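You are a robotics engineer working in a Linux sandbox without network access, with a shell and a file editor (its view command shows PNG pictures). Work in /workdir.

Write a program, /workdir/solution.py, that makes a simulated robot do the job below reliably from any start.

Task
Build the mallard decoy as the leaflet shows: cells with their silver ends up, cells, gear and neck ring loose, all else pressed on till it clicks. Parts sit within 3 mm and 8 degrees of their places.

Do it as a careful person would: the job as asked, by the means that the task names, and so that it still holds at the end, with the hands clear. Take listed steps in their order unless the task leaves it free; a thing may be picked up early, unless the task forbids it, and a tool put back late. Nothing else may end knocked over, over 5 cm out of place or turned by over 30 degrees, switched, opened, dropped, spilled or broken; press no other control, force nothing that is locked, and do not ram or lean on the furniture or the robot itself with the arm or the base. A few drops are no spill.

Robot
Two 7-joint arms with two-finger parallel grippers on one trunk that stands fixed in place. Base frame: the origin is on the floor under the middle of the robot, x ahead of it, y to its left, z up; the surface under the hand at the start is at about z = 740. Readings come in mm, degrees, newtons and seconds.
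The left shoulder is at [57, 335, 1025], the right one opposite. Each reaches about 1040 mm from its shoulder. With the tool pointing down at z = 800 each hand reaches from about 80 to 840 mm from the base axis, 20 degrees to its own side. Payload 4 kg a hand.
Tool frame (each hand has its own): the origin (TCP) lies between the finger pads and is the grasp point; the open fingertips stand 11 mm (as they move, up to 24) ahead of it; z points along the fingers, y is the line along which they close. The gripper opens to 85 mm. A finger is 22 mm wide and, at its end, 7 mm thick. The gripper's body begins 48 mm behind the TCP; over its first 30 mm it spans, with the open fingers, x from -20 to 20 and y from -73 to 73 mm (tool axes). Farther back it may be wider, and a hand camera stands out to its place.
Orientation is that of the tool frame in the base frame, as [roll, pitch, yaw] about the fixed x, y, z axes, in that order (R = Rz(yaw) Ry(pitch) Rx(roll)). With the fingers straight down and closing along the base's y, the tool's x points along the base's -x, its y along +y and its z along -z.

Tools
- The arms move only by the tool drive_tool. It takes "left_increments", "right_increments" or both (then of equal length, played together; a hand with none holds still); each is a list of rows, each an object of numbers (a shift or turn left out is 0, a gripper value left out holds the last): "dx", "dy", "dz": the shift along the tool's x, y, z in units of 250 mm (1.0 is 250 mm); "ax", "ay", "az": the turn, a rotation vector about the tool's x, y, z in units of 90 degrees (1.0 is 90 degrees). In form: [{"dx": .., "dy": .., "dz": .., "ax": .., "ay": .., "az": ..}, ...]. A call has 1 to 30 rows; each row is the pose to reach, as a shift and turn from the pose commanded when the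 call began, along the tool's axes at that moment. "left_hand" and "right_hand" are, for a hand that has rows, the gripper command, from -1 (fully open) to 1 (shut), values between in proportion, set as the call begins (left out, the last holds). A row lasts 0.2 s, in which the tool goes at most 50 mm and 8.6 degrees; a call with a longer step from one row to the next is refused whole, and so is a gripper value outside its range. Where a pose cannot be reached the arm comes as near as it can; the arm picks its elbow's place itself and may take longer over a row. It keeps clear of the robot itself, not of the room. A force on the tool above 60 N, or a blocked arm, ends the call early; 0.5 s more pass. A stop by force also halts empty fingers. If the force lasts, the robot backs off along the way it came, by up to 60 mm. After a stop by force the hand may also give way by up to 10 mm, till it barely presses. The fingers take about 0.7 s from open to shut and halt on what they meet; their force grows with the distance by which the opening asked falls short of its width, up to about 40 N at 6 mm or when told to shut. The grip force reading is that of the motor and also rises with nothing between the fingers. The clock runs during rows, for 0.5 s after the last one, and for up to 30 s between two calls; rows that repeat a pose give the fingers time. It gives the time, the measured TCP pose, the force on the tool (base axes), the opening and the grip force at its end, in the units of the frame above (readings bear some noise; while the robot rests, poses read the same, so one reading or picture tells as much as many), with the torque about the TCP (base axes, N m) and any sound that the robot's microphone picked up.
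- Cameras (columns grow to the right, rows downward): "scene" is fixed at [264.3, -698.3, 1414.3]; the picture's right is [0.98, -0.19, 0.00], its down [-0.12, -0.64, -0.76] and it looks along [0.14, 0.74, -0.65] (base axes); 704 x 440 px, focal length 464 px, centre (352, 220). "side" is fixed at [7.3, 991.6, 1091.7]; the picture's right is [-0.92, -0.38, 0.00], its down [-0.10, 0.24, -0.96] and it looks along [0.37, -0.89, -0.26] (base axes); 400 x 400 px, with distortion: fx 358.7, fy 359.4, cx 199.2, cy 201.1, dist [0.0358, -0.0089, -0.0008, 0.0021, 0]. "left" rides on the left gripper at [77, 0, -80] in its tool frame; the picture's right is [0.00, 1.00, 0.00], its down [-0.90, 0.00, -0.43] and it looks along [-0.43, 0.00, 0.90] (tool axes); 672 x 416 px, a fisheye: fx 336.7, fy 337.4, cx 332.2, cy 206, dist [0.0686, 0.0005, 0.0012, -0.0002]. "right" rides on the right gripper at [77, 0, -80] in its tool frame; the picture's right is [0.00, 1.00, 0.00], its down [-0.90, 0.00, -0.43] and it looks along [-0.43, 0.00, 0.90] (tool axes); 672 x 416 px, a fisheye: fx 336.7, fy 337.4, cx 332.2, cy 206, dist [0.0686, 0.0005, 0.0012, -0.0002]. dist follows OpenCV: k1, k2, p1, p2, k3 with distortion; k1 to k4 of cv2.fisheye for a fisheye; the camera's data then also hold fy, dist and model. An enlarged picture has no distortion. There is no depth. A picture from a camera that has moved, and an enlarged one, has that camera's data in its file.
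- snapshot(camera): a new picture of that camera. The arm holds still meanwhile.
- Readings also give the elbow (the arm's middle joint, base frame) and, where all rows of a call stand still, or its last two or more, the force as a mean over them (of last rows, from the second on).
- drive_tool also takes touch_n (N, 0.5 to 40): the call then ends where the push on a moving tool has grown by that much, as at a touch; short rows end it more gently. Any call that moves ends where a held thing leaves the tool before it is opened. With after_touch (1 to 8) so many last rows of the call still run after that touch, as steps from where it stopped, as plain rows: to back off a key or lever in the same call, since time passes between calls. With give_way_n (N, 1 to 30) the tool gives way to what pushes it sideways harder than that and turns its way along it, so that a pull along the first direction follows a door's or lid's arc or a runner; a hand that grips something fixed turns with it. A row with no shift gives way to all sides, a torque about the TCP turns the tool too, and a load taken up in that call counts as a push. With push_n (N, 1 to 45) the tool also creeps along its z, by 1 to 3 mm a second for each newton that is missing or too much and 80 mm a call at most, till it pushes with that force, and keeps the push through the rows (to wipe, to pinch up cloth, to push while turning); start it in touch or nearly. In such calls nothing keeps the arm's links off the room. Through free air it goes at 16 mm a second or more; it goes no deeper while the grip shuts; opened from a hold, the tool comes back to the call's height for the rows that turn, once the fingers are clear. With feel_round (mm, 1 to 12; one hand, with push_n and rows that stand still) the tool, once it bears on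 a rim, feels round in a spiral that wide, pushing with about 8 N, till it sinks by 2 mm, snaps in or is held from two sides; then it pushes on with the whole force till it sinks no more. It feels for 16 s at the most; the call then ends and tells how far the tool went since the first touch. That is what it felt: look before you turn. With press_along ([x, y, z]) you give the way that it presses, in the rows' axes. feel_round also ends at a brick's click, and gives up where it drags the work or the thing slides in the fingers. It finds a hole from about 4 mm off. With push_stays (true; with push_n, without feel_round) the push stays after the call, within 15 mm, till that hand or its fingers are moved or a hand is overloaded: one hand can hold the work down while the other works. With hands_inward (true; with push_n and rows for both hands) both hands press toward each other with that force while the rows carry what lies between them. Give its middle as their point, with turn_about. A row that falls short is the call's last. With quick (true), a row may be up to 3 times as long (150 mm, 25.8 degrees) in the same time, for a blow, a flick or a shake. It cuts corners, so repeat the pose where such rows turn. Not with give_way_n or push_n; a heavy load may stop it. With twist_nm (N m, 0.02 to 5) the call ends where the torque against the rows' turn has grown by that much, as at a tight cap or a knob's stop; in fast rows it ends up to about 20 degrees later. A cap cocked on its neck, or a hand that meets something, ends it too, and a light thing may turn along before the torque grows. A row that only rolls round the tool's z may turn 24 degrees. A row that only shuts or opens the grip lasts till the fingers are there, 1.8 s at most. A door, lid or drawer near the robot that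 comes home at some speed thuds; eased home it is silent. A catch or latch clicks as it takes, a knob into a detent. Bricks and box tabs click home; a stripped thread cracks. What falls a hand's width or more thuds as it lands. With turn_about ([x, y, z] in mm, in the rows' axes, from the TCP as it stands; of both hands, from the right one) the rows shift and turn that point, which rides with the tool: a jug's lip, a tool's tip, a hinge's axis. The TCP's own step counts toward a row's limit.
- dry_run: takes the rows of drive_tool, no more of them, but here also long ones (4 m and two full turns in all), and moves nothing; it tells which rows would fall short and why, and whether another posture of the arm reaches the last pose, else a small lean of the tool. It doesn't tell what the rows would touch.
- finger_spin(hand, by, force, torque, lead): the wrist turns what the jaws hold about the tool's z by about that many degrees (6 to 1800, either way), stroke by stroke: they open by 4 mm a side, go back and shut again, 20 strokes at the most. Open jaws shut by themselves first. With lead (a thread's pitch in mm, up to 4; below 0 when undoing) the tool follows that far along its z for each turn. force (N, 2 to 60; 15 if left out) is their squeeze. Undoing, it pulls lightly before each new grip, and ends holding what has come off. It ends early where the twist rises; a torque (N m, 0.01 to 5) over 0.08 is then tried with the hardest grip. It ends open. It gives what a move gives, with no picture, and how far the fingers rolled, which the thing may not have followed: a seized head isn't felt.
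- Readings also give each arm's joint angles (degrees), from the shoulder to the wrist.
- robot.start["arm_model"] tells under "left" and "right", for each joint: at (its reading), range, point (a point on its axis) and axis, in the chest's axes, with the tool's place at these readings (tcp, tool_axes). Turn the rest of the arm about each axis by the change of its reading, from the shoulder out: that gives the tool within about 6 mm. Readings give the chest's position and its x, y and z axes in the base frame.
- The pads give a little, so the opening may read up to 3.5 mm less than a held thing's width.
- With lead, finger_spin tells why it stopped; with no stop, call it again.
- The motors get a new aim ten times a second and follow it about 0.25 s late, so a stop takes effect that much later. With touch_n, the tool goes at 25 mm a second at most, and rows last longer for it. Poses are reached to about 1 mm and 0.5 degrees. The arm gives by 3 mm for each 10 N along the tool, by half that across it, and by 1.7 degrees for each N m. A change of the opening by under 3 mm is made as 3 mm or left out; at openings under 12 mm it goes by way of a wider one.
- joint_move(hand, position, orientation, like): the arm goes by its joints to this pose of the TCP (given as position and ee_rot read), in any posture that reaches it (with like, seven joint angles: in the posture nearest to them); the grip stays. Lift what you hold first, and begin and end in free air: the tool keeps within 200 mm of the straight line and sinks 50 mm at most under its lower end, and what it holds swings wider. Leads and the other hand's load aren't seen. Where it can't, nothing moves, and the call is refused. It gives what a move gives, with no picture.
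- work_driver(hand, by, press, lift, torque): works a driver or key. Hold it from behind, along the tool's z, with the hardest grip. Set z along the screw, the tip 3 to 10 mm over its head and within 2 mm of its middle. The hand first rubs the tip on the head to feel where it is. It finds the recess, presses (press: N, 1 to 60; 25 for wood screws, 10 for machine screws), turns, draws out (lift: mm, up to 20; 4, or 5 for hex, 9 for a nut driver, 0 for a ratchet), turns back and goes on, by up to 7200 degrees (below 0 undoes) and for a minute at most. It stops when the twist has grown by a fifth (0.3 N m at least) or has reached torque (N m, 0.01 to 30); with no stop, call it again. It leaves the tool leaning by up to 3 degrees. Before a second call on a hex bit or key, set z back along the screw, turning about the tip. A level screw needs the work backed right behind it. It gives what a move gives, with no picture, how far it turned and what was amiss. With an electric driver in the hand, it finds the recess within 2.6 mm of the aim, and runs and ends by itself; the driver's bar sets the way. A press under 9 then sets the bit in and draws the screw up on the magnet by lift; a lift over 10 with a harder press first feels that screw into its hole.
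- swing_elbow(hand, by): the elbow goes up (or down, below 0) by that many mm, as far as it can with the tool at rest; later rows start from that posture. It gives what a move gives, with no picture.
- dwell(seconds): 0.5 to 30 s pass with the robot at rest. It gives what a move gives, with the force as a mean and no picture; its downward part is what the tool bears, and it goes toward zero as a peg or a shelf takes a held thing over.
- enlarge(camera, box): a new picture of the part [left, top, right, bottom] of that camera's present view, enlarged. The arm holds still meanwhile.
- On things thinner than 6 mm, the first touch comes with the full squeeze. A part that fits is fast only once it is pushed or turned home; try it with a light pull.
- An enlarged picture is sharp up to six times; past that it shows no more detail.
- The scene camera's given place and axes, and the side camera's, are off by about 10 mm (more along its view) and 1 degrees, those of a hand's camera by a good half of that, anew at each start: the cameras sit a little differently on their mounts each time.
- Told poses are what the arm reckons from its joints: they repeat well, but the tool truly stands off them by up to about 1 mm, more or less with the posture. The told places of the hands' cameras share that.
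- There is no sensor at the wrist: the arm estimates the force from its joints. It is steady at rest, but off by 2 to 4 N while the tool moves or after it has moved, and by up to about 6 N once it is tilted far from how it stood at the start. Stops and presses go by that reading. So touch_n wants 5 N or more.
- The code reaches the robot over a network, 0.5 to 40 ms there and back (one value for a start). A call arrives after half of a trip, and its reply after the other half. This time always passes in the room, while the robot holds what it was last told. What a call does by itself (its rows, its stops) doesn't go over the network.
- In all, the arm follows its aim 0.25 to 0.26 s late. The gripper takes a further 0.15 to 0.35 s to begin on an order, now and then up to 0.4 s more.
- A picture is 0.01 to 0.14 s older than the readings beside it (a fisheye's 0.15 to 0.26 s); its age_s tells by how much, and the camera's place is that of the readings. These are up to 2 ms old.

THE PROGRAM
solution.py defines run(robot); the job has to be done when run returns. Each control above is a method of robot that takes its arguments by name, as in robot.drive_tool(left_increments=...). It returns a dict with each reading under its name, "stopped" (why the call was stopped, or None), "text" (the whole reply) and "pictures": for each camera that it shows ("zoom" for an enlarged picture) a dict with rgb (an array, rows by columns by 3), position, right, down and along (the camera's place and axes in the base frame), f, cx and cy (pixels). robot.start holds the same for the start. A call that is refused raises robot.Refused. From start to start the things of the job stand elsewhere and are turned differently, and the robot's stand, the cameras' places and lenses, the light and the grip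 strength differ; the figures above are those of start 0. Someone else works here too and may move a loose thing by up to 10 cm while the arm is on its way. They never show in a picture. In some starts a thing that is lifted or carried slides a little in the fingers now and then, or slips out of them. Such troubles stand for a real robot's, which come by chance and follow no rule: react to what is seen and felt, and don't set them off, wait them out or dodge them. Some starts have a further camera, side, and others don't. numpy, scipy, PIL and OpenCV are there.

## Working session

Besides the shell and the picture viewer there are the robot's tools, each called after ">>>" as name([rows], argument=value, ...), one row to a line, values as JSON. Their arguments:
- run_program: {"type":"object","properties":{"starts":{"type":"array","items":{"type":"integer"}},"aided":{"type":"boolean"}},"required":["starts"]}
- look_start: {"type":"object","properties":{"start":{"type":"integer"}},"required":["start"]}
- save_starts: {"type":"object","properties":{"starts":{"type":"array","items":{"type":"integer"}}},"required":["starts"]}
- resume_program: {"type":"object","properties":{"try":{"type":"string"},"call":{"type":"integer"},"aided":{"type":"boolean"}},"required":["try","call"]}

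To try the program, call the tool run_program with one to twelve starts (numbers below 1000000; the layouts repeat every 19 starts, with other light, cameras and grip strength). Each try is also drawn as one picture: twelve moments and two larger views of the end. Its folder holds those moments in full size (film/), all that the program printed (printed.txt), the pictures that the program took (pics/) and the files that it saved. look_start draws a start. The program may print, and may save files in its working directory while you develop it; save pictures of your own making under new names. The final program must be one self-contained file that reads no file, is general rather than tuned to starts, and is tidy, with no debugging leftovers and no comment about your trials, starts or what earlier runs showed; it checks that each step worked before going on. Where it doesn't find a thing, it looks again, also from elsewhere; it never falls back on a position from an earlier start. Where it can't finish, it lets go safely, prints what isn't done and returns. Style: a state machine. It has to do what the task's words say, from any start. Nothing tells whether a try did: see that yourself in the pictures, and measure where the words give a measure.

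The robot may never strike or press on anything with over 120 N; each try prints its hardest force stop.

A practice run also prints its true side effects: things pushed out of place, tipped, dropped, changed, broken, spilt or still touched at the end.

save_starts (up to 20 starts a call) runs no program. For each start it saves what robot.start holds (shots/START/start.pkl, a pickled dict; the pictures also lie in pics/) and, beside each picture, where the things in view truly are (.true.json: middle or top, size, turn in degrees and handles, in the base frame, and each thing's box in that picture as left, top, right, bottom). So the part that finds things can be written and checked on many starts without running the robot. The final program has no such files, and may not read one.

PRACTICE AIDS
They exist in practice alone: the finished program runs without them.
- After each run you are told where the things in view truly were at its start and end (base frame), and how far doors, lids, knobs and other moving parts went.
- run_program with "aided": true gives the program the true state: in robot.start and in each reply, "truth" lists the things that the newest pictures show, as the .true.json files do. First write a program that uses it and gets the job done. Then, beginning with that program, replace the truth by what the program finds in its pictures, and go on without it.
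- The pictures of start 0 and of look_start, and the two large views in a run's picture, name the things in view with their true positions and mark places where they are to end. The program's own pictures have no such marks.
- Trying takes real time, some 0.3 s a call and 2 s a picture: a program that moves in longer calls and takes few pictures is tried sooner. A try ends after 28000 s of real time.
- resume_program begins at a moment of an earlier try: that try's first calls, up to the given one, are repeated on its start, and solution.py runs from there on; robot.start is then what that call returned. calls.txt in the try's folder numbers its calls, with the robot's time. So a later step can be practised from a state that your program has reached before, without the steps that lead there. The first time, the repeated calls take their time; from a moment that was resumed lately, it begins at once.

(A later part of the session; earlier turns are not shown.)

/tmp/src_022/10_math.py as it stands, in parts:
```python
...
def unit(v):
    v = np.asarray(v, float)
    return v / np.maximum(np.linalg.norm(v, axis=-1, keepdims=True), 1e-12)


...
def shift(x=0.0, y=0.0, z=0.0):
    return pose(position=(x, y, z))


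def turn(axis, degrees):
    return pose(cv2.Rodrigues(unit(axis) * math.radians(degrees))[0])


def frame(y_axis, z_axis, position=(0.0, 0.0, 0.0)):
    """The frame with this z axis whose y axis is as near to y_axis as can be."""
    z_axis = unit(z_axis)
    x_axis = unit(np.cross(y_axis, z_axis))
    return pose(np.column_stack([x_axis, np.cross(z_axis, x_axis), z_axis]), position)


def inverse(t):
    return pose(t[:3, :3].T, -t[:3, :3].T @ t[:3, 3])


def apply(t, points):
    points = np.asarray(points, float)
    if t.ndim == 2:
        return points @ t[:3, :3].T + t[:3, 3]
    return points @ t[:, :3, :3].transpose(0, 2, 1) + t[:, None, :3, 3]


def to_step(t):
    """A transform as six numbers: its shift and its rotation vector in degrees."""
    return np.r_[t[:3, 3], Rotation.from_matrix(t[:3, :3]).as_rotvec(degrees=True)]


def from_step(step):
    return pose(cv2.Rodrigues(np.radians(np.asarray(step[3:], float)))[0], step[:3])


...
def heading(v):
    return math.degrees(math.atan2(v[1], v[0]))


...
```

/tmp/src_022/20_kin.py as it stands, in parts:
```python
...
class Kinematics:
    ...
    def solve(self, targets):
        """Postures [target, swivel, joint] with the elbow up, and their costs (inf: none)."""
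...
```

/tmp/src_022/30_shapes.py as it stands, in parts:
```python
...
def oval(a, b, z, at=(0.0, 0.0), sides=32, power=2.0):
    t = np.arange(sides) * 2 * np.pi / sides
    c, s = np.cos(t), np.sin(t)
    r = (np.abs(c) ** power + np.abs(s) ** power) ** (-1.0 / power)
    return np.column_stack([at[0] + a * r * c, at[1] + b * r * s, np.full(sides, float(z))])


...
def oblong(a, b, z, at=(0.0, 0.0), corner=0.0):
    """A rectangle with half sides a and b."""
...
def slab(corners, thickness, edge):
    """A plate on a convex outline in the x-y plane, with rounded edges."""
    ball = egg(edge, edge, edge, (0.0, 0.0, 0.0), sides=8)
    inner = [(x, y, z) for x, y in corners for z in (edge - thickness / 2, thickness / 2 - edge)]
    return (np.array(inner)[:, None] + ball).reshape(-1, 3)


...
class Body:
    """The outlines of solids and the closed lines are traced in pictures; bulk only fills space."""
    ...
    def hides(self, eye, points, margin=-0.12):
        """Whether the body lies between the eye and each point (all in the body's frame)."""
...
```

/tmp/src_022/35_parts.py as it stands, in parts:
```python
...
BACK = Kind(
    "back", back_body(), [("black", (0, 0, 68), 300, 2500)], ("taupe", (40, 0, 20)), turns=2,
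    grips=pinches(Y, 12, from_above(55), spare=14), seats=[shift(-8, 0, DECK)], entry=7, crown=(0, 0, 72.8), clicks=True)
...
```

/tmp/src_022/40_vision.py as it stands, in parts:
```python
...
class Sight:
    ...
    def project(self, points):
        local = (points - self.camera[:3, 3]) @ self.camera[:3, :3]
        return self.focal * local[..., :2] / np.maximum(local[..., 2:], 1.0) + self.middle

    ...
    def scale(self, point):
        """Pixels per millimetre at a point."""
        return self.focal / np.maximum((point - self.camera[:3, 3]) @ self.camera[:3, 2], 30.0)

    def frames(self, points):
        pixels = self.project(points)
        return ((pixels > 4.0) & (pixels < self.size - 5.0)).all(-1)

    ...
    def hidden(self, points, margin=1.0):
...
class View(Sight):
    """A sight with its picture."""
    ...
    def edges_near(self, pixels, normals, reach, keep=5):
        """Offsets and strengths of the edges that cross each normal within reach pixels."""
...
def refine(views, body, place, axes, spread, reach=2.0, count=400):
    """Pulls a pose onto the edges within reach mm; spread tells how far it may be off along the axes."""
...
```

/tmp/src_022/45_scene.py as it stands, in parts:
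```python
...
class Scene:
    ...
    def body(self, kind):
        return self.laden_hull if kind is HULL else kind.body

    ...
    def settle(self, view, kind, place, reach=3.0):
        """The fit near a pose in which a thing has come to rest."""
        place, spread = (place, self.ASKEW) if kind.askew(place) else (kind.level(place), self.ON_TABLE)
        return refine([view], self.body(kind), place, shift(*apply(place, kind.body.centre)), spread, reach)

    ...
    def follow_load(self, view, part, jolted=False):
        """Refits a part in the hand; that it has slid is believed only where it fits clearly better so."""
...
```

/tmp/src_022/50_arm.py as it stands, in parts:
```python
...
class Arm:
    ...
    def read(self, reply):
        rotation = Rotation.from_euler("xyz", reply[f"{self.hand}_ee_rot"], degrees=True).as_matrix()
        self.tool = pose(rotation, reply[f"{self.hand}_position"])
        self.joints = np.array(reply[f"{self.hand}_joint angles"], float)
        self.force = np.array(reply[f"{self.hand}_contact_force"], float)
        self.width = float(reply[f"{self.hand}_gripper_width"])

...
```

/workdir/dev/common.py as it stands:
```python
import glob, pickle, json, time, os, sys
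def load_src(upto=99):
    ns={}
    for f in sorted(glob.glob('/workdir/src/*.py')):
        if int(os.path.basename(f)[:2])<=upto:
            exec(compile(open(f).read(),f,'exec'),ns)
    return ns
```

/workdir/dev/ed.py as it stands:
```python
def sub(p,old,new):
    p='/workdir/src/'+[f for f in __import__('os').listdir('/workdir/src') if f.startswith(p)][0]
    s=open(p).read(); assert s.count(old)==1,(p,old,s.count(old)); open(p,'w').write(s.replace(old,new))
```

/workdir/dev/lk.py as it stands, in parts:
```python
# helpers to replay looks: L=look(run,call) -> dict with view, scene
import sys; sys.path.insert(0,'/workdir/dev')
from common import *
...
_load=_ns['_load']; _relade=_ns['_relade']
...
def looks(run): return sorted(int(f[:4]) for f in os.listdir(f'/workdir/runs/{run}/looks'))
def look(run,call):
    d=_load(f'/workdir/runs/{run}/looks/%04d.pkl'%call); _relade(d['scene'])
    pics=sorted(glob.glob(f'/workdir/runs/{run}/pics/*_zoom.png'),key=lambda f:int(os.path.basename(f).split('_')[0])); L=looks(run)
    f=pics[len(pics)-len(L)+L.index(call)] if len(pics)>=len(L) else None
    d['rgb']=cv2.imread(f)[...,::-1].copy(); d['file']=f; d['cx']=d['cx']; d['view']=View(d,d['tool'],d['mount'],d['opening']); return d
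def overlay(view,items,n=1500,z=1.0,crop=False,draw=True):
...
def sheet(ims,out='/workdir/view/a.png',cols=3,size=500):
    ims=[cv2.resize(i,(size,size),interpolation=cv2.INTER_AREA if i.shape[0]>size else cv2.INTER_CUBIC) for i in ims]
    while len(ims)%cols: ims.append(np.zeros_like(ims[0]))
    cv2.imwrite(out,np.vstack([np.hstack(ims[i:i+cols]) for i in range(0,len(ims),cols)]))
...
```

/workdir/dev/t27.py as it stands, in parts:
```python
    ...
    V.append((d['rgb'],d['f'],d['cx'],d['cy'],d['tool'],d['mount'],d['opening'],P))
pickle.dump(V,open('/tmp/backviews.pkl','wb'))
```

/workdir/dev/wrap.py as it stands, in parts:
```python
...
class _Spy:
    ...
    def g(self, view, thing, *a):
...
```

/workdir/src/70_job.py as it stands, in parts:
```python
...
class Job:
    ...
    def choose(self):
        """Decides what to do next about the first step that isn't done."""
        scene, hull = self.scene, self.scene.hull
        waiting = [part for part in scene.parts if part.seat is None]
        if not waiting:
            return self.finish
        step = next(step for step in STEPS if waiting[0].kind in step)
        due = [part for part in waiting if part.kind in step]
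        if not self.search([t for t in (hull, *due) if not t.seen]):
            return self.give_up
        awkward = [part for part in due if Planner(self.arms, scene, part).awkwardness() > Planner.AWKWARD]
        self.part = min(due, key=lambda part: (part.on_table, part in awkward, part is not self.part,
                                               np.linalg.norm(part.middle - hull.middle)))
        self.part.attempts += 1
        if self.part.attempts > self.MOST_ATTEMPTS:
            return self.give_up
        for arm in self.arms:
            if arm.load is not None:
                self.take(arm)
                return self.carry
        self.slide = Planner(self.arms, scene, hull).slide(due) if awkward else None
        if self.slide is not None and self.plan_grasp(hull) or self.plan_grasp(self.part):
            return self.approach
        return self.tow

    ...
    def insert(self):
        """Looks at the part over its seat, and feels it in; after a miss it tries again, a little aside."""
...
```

```bash
cd /workdir && cat > dev/t29.py <<'E'
import sys; sys.path.insert(0,'/workdir/dev')
from lk import *
import pickle
V=[(View(dict(rgb=r,f=f,cx=cx,cy=cy),t,m,o),P,np.array([.3,.3,.3,.1,.1,.15])) for r,f,cx,cy,t,m,o,P in pickle.load(open('/tmp/backviews.pkl','rb'))]
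from lk import _load
for run in ['021_start%d'%s for s in (26,30,31,33,35)]+['022_start%d'%s for s in (41,42,43,44,46,49,52,55,56)]:
    for c in looks(run):
        d=_load(f'/workdir/runs/{run}/looks/%04d.pkl'%c)
        if d['part'] is not None and d['part'].kind is BACK and d['state'] in ('insert','approach'):
            d=look(run,c); v=d['view']; p=d['part']
            V.append((v,v.tool@p.in_hand,np.array([1,.6,1,.5,.5,.5])) if d['state']=='insert' else (v,d['scene'].settle(v,BACK,p.place).place,np.array([2,2,.5,.1,.1,1])))
def make(p):
    def ring(t,sides):
        t=math.radians(t); return oval(p['a']*math.cos(t)**p['e'],p['b']*math.cos(t)**p['e'],p['c']*math.sin(t)**p['e'],sides=sides,power=p['pw'])
    dome=np.vstack([ring(t,40) for t in np.linspace(0,88,12)])
    handle=slab([(-p['h0'],44),(p['h0'],44),(p['h1'],p['hz']),(-p['h1'],p['hz'])],p['ht'],p['he'])
    lines=[]
    for i,count in enumerate((14,18)):
        low,mid,high=(ring(p['l%d'%i]+d,8*count) for d in (-3,0,3))
        for at,along,up in list(zip(mid,np.roll(mid,-1,0)-np.roll(mid,1,0),high-low))[::8]:
            lines.append(apply(frame(up,np.cross(along,up),at),oval(p['sa%d'%i],p['sb%d'%i],p['sh%d'%i],sides=16)))
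    return [dome,apply(turn(X,90),handle)],lines
P=dict(a=89,b=56.2,c=53.2,e=.816,pw=2.3,h0=33.4,h1=20.6,hz=70.6,ht=12,he=2.2,l0=44,l1=26,sa0=10.7,sb0=4.5,sh0=.6,sa1=10.5,sb1=4.5,sh1=.6)
keys=list(P); x=np.array([P[k] for k in keys],float); ng=len(x); sd=np.array([.02 if k in('e','pw') else 1 for k in keys])
def tr(view,body,place,count):
    vertices=apply(place,body.vertices); pixels=view.project(vertices)
    loops=[loop[cv2.convexHull(pixels[loop].astype(np.float32),returnPoints=False)[:,0]] for loop in body.outlines]+body.lines
    s,e=np.concatenate(loops),np.concatenate([np.roll(l,-1) for l in loops]); ch=pixels[e]-pixels[s]; L=np.linalg.norm(ch,axis=1); R=np.cumsum(L)
    m=(np.arange(count)+.5)*R[-1]/count; k=np.searchsorted(R,m); t=((R[k]-m)/L[k])[:,None]; pts=vertices[e[k]]*(1-t)+vertices[s[k]]*t; into=inverse(place)
    ok=~body.hides(apply(into,view.camera[:3,3]),apply(into,pts))&~view.hidden(pts)&view.frames(pts)
    return pts[ok],unit(ch[k]@[[0,1.],[-1.,0]])[ok],s[k][ok],e[k][ok],t[ok]
S6=np.zeros((len(V),6))
for w in (1.5,1.2,1,.8,.6,.5,.4,.3,.3,.25,.25):
    mk=lambda x:make(dict(zip(keys,x))); B=Body(*mk(x)); V0=B.vertices; dV=[(np.vstack(sum(mk(x+1e-3*np.eye(ng)[i]),[]))-V0)/1e-3 for i in range(ng)]
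    D=[]
    for (v,P0,s),s6 in zip(V,S6):
        T=P0@shift(z=50)@from_step(s6)@shift(z=-50); pts,nm,a,b,t=tr(v,B,T,1500); px=v.project(pts); sc=v.scale(apply(T,B.centre))
        f=lambda q:((v.project(q)-px)*nm).sum(1)/1e-3/sc
        j=np.column_stack([f(pts+1e-3*(d[b]*(1-t)+d[a]*t)@T[:3,:3].T) for d in dV]+[f(apply(T@shift(z=50)@from_step(1e-3*e)@shift(z=-50)@inverse(T),pts)) for e in np.eye(6)])
        o,st=v.edges_near(px,nm,math.ceil(2.5*w*sc)+2); D.append((j,o/sc,st,a))
    d=np.zeros(ng+6*len(V))
    for it in range(5):
        A=np.diag(1/np.r_[sd,np.concatenate([s for *_,s in V])]**2); g=-A@np.r_[np.zeros(ng),S6.ravel()]; sup=[]
        for k,(j,o,st,a) in enumerate(D):
            ix=np.r_[:ng,ng+6*k:ng+6*k+6]; r=o-(j@d[ix])[:,None]; m=st*np.exp(-.5*(r/w)**2); W=m/(m.sum(1,keepdims=True)+.15)*.03/max(w,.3)**2
            A[np.ix_(ix,ix)]+=j.T@(j*W.sum(1)[:,None]); g[ix]+=j.T@(W*o).sum(1); u=(st*np.exp(-.5*(r/.35)**2)).max(1)
            lim=[0,len(B.outlines[0]),B.outlines[1][-1]+1,B.lines[14][0],1e9]; sup.append([u[(a>=lo)&(a<hi)].mean() for lo,hi in zip(lim,lim[1:])])
        d=np.linalg.solve(A,g)
    x+=d[:ng]; S6+=d[ng:].reshape(-1,6); print(w,np.nanmean(sup,0),flush=True)
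print({k:round(float(a),3) for k,a in zip(keys,x)}); print(S6[:23].mean(0),S6[:23].std(0)); print(S6[23::2].mean(0),S6[23::2].std(0)); print(S6[24::2].mean(0),S6[24::2].std(0))
B=Body(*mk(x)); sheet([overlay(V[k][0],[(B,V[k][1]@shift(z=50)@from_step(S6[k])@shift(z=-50))],900,z=2,crop=True) for k in (22,24)],cols=2,size=780)
E
time python dev/t29.py
```

```text
1.5 [0.39 0.56 0.27 0.32]
1.2 [0.41 0.58 0.31 0.32]
1 [0.43 0.64 0.19 0.33]
0.8 [0.44 0.73  nan 0.34]
0.6 [0.47 0.77  nan 0.37]
0.5 [0.49 0.77  nan 0.39]
0.4 [0.49 0.78  nan 0.4 ]
0.3 [0.5  0.78  nan 0.41]
0.3 [0.5  0.78  nan 0.41]
0.25 [0.5  0.78  nan 0.41]
0.25 [0.5  0.79  nan 0.41]
{'a': 89.156, 'b': 57.469, 'c': 60.533, 'e': 0.942, 'pw': 2.256, 'h0': 32.969, 'h1': 19.757, 'hz': 70.765, 'ht': 12.247, 'he': 2.53, 'l0': 42.306, 'l1': 24.336, 'sa0': 9.22, 'sb0': 3.144, 'sh0': -1.676, 'sa1': 10.316, 'sb1': 4.138, 'sh1': 0.032}
[ 0.08  0.03 -0.01  0.   -0.01  0.01] [0.17 0.09 0.09 0.01 0.02 0.03]
[ 0.13  0.04  0.06  0.01  0.   -0.04] [0.32 0.05 0.18 0.01 0.01 0.15]
[ 0.03 -0.05 -0.25  0.01  0.03  0.07] [0.67 0.13 0.43 0.13 0.24 0.16]/workdir/dev/t29.py:47: RuntimeWarning: Mean of empty slice.
  lim=[0,len(B.outlines[0]),B.outlines[1][-1]+1,B.lines[14][0],1e9]; sup.append([u[(a>=lo)&(a<hi)].mean() for lo,hi in zip(lim,lim[1:])])
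numpy/_core/_methods.py:144: RuntimeWarning: invalid value encountered in scalar divide
  ret = ret.dtype.type(ret / rcount)
/workdir/dev/t29.py:49: RuntimeWarning: Mean of empty slice
  x+=d[:ng]; S6+=d[ng:].reshape(-1,6); print(w,np.nanmean(sup,0),flush=True)

real	0m7.373s
user	0m13.063s
sys	0m0.300s
```

View /workdir/view/a.png

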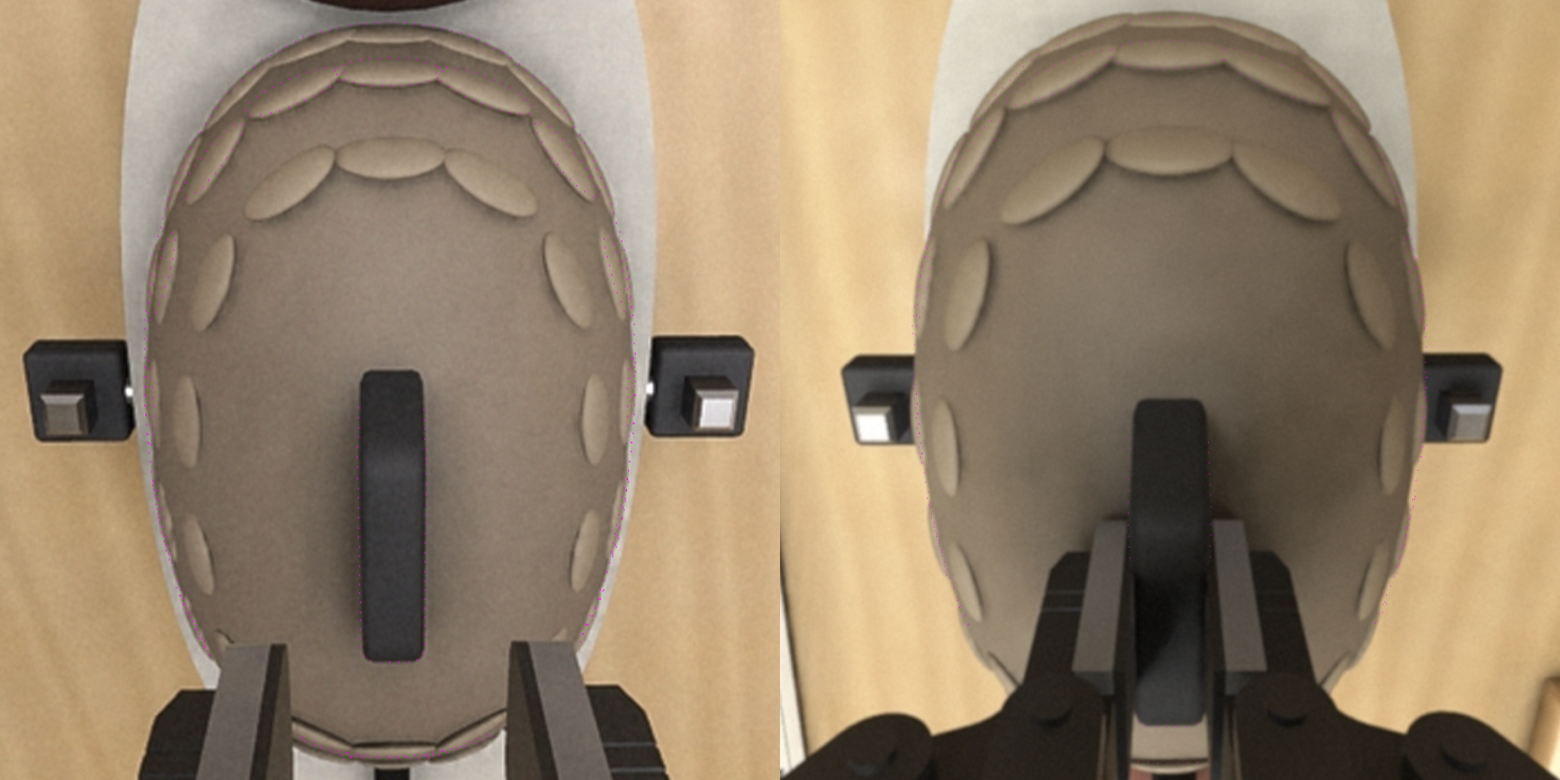

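```bash
cd /workdir && python - <<'E'
s=open('dev/t29.py').read()
a=s.index('def make(p):'); b=s.index('keys=list(P)')
s=s[:a]+'''def make(p):
    def ring(t,sides):
        t=math.radians(t); return oval(p['a']*math.cos(t)**p['e'],p['b']*math.cos(t)**p['e'],p['c']*math.sin(t)**p['e'],sides=sides,power=p['pw'])
    dome=np.vstack([ring(t,40) for t in np.linspace(0,88,12)])
    handle=slab([(-p['h0'],44),(p['h0'],44),(p['h1'],p['hz']),(-p['h1'],p['hz'])],p['ht'],p['he'])
    lines=[]
    for i,count in enumerate((14,18)):
        mid=oval(p['ra%d'%i],p['rb%d'%i],p['rz%d'%i],sides=8*count,power=2.3)
        for at,along in list(zip(mid,np.roll(mid,-1,0)-np.roll(mid,1,0)))[::8]:
            lines.append(apply(shift(*at)@turn(Z,heading(along))@turn(X,p['t%d'%i]),oval(p['sa%d'%i],p['sb%d'%i],0,sides=16)))
    return [dome,apply(turn(X,90),handle)],lines
P=dict(a=89,b=56.2,c=53.2,e=.816,pw=2.3,h0=33.0,h1=19.8,hz=70.7,ht=12.2,he=2.5,ra0=68,rb0=42.9,rz0=39.5,t0=45,sa0=10.5,sb0=4.5,ra1=81.5,rb1=51.5,rz1=27.2,t1=60,sa1=10.5,sb1=4.5)
'''+s[b:]
s=s.replace("ok=~body.hides(apply(into,view.camera[:3,3]),apply(into,pts))","ok=~np.where(s[k]>=body.lines[0][0],body.hides(apply(into,view.camera[:3,3]),apply(into,pts),-2.5),body.hides(apply(into,view.camera[:3,3]),apply(into,pts)))")
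s=s.replace(".02 if k in('e','pw') else 1",".003 if k in('e','pw') else .15 if k=='c' else 5 if k[0]=='t' else 1")
s=s.replace("B=Body(*mk(x)); sheet","B=Body(*mk(x)); B.hides=lambda e,p,m=0,h=B.hides:h(e,p,-2.5); sheet").replace(',900,z=2',',2500,z=2')
open('dev/t29.py','w').write(s)
E
python dev/t29.py
```

```text
1.5 [0.4  0.57 0.42 0.36]
1.2 [0.43 0.58 0.44 0.35]
1 [0.44 0.65 0.48 0.38]
0.8 [0.45 0.72 0.53 0.43]
0.6 [0.45 0.74 0.57 0.46]
0.5 [0.46 0.74 0.58 0.47]
0.4 [0.47 0.74 0.59 0.49]
0.3 [0.48 0.74 0.6  0.5 ]
0.3 [0.49 0.74 0.6  0.5 ]
0.25 [0.5  0.74 0.6  0.51]
0.25 [0.5  0.74 0.6  0.51]
{'a': 89.331, 'b': 56.815, 'c': 52.619, 'e': 0.824, 'pw': 2.31, 'h0': 33.357, 'h1': 20.134, 'hz': 70.29, 'ht': 12.181, 'he': 2.15, 'ra0': 67.681, 'rb0': 42.281, 'rz0': 40.655, 't0': 47.422, 'sa0': 9.784, 'sb0': 4.143, 'ra1': 81.532, 'rb1': 50.788, 'rz1': 28.03, 't1': 66.071, 'sa1': 10.549, 'sb1': 4.232}
[ 0.05 -0.02  0.07 -0.   -0.    0.02] [0.13 0.14 0.07 0.02 0.02 0.08]
[-0.07  0.09 -0.33  0.01 -0.01  0.02] [0.75 0.09 0.44 0.01 0.02 0.18]
[ 0.05 -0.07  0.53 -0.01  0.02  0.12] [0.82 0.18 0.42 0.19 0.35 0.19]
```

View /workdir/view/a.png

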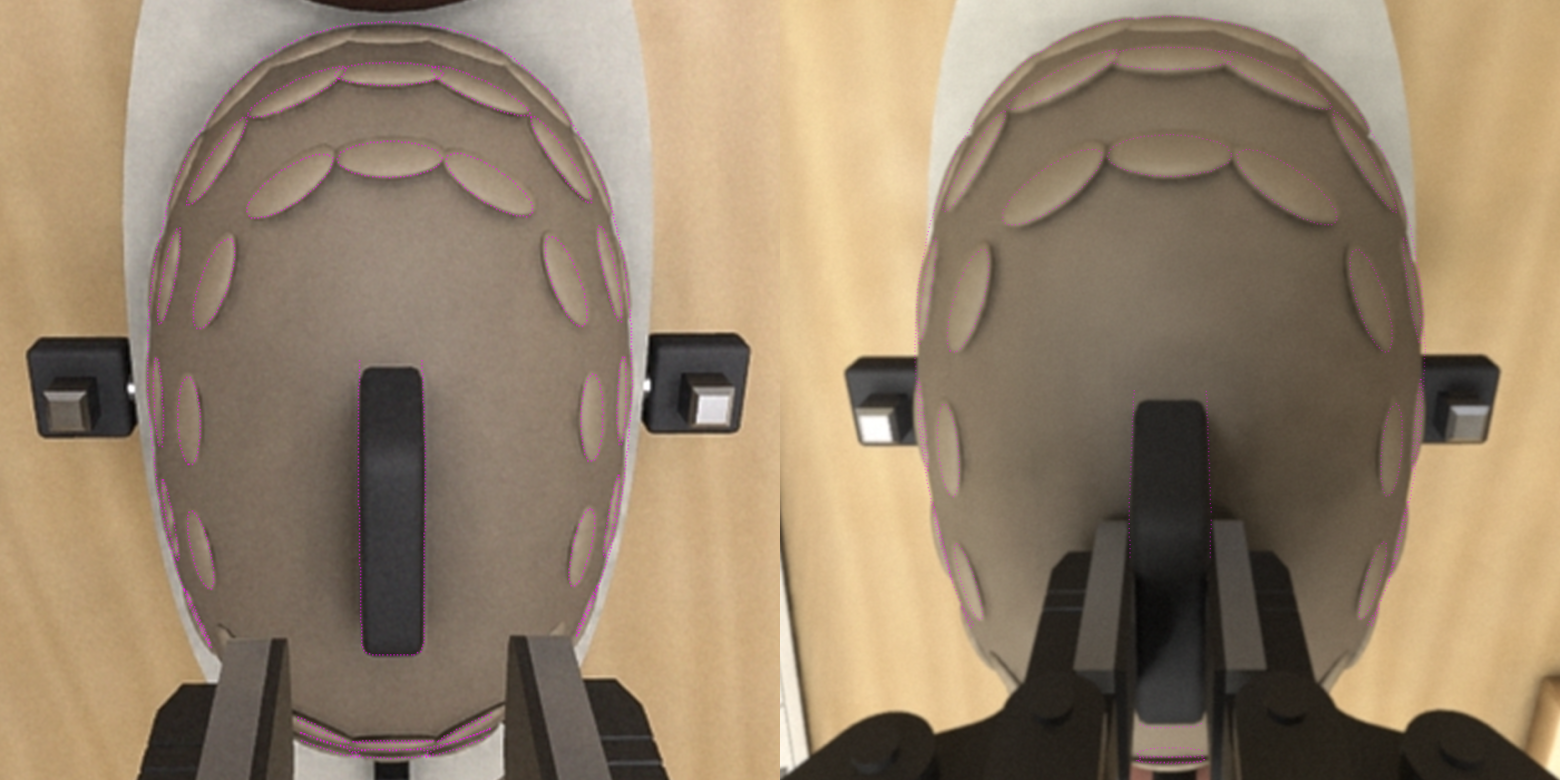

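```bash
cd /workdir && python - <<'E'
import sys; sys.path.insert(0,'dev')
from ed import sub
sub('35','''    dome = np.vstack([oval(89 * math.cos(t) ** 0.816, 56.2 * math.cos(t) ** 0.816, 53.2 * math.sin(t) ** 0.816,
                           sides=40, power=2.3) for t in np.radians(np.linspace(0, 88, 12))])
    handle = slab([(-33.4, 44), (33.4, 44), (20.6, 70.6), (-20.6, 70.6)], 12, 2.2)
    return Body([dome, apply(turn(X, 90), handle)])
''','''    dome = np.vstack([oval(89.3 * math.cos(t) ** 0.835, 56.7 * math.cos(t) ** 0.835, 52.6 * math.sin(t) ** 0.835,
                           sides=40, power=2.3) for t in np.radians(np.linspace(0, 88, 12))])
    handle = slab([(-33.4, 44), (33.4, 44), (20.1, 70.4), (-20.1, 70.4)], 12.2, 2.2)
    row = oval(67.7, 42.3, 40.7, sides=112, power=2.3)
    feathers = [apply(shift(*at) @ turn(Z, heading(along)) @ turn(X, 47), oval(10, 4.15, 0, sides=16))
                for at, along in zip(row[::8], (np.roll(row, -1, 0) - np.roll(row, 1, 0))[::8])]
    return Body([dome, apply(turn(X, 90), handle)], [oblong(32.2, 6.1, 51.2, corner=2.2), *feathers], roughness=0.2)
''')
E
cat > dev/t30.py <<'E'
# replay in-hand fits of the back from the nominal grip
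import sys; sys.path.insert(0,'/workdir/dev')
from lk import *
from lk import _load
ims=[]
for run in sys.argv[1:]:
    last=None; out=[]
    for c in looks(run):
        d=_load(f'/workdir/runs/{run}/looks/%04d.pkl'%c)
        if d['part'] is not None and d['part'].kind is BACK and d['state'] in ('carry','insert','set_down'):
            d=look(run,c); p=d['part']; sc=d['scene']; v=d['view']
            if last=='grasp': start=cur=p.in_hand; out.append('\n  ')
            p.in_hand=cur; sc.follow_load(v,p); cur=p.in_hand
            f=refine([v],BACK.body,v.tool@cur,v.tool,np.full(6,1e-3),.5,700)
            s=np.r_[cur[:3,3]-start[:3,3],to_step(cur@inverse(start))[3:]]
            out.append('%s[%s] %.2f'%(d['state'][0],' '.join('%.1f'%a for a in s),f.support))
            if d['state']=='insert' and len(ims)<2 and last=='carry': ims.append(overlay(v,[(BACK.body,v.tool@cur)],2500,z=2,crop=True))
        last=d['state']
    print(run,' '.join(out))
sheet(ims,cols=2,size=700)
E
python dev/t30.py 022_start38 022_start39 022_start51 022_start41 022_start42 022_start44 022_start55 021_start40 021_start28
```

```text
022_start38 
   c[-0.2 0.2 8.5 -0.2 -0.1 -0.2] 0.66 i[-0.1 -0.0 8.3 -0.2 -0.0 -0.2] 0.63 i[0.0 -0.2 8.1 -0.1 0.0 -0.2] 0.64 i[-0.1 -0.4 8.0 -0.0 0.1 -0.2] 0.62 i[0.1 -0.6 8.0 0.1 0.1 -0.2] 0.60 i[0.3 -0.7 7.9 0.1 0.2 -0.2] 0.62 i[0.5 -0.6 7.8 0.1 0.3 -0.2] 0.61 s[0.5 -0.6 7.8 0.2 0.4 -0.2] 0.62 
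   c[1.4 -1.2 2.1 0.7 0.8 0.1] 0.59 i[1.3 -0.3 4.7 0.1 0.9 -0.1] 0.64 i[1.3 -0.3 4.8 0.1 0.9 -0.1] 0.64 i[1.4 -0.3 4.9 0.1 0.9 -0.1] 0.63 i[1.4 -0.3 5.0 0.1 0.9 -0.1] 0.63 i[1.5 -0.3 5.0 0.1 1.0 -0.1] 0.64 i[1.6 -0.5 5.1 0.1 1.0 -0.1] 0.61 s[1.3 -0.5 5.2 0.2 0.9 -0.1] 0.65 
   c[-0.1 0.0 -0.1 -0.0 -0.1 -0.0] 0.62 i[0.1 -0.1 -0.2 -0.0 -0.1 -0.1] 0.61
022_start39 
   c[0.2 -0.5 2.0 0.4 0.8 0.1] 0.54 i[0.2 0.3 4.3 -0.0 1.1 0.2] 0.61 i[0.2 0.3 4.4 -0.0 1.1 0.2] 0.61 i[0.3 0.4 4.5 -0.0 1.1 0.2] 0.61 i[0.3 0.3 4.5 -0.0 1.1 0.2] 0.60 i[0.4 0.3 4.5 -0.0 1.2 0.2] 0.61 i[1.2 0.4 9.2 -0.0 1.7 0.2] 0.59 s[1.3 0.4 9.4 -0.0 1.8 0.2] 0.61 
   c[-0.9 1.1 7.2 -0.6 -1.3 -0.0] 0.62 i[1.6 0.6 6.5 -0.2 1.9 -0.1] 0.59
022_start51 
   c[-1.3 0.3 -0.3 -0.1 -2.7 0.0] 0.64 i[-0.4 0.2 7.4 0.0 1.5 0.1] 0.68 i[-0.6 0.6 7.5 -0.1 1.5 0.1] 0.66
022_start41 
   c[-0.6 -0.3 0.1 0.0 -0.0 -0.0] 0.64 i[-0.6 -0.4 0.1 0.1 0.1 -0.0] 0.64
022_start42 
   c[-0.3 -0.0 -0.1 0.0 -0.1 0.0] 0.63 i[-0.4 0.1 -0.2 0.0 -0.1 -0.0] 0.58
022_start44 
   c[0.0 -0.1 0.2 -0.0 -0.1 -0.1] 0.54 i[0.0 -0.2 0.4 -0.0 -0.2 -0.1] 0.53
022_start55 
   c[-0.5 -0.1 -0.1 -0.0 -0.1 -0.1] 0.54 i[-0.4 -0.4 -0.3 0.0 -0.1 -0.1] 0.55
021_start40 
   c[-0.0 -0.0 0.1 -0.0 0.0 -0.0] 0.47 i[-0.0 0.1 0.1 -0.0 0.0 0.0] 0.50
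021_start28 
   c[0.5 -0.6 -0.2 0.1 0.1 -0.0] 0.59 i[0.6 -0.7 -0.5 0.1 0.1 -0.1] 0.57
```

View /workdir/view/a.png

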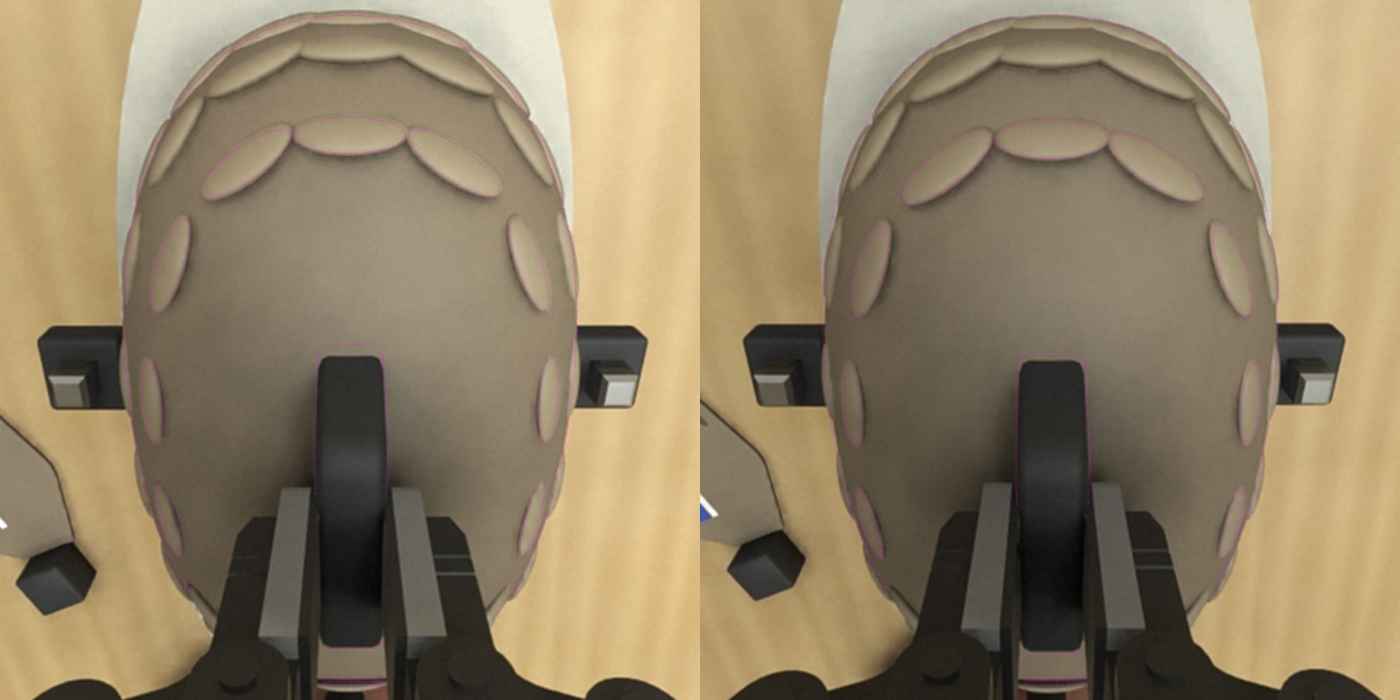

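```bash
cd /workdir && wc -l src/*.py
```

```text
    93 src/10_math.py
    94 src/20_kin.py
   127 src/30_shapes.py
    44 src/32_hand.py
   263 src/35_parts.py
   313 src/40_vision.py
   295 src/45_scene.py
   202 src/50_arm.py
   183 src/60_planner.py
   392 src/70_job.py
  2006 total
```

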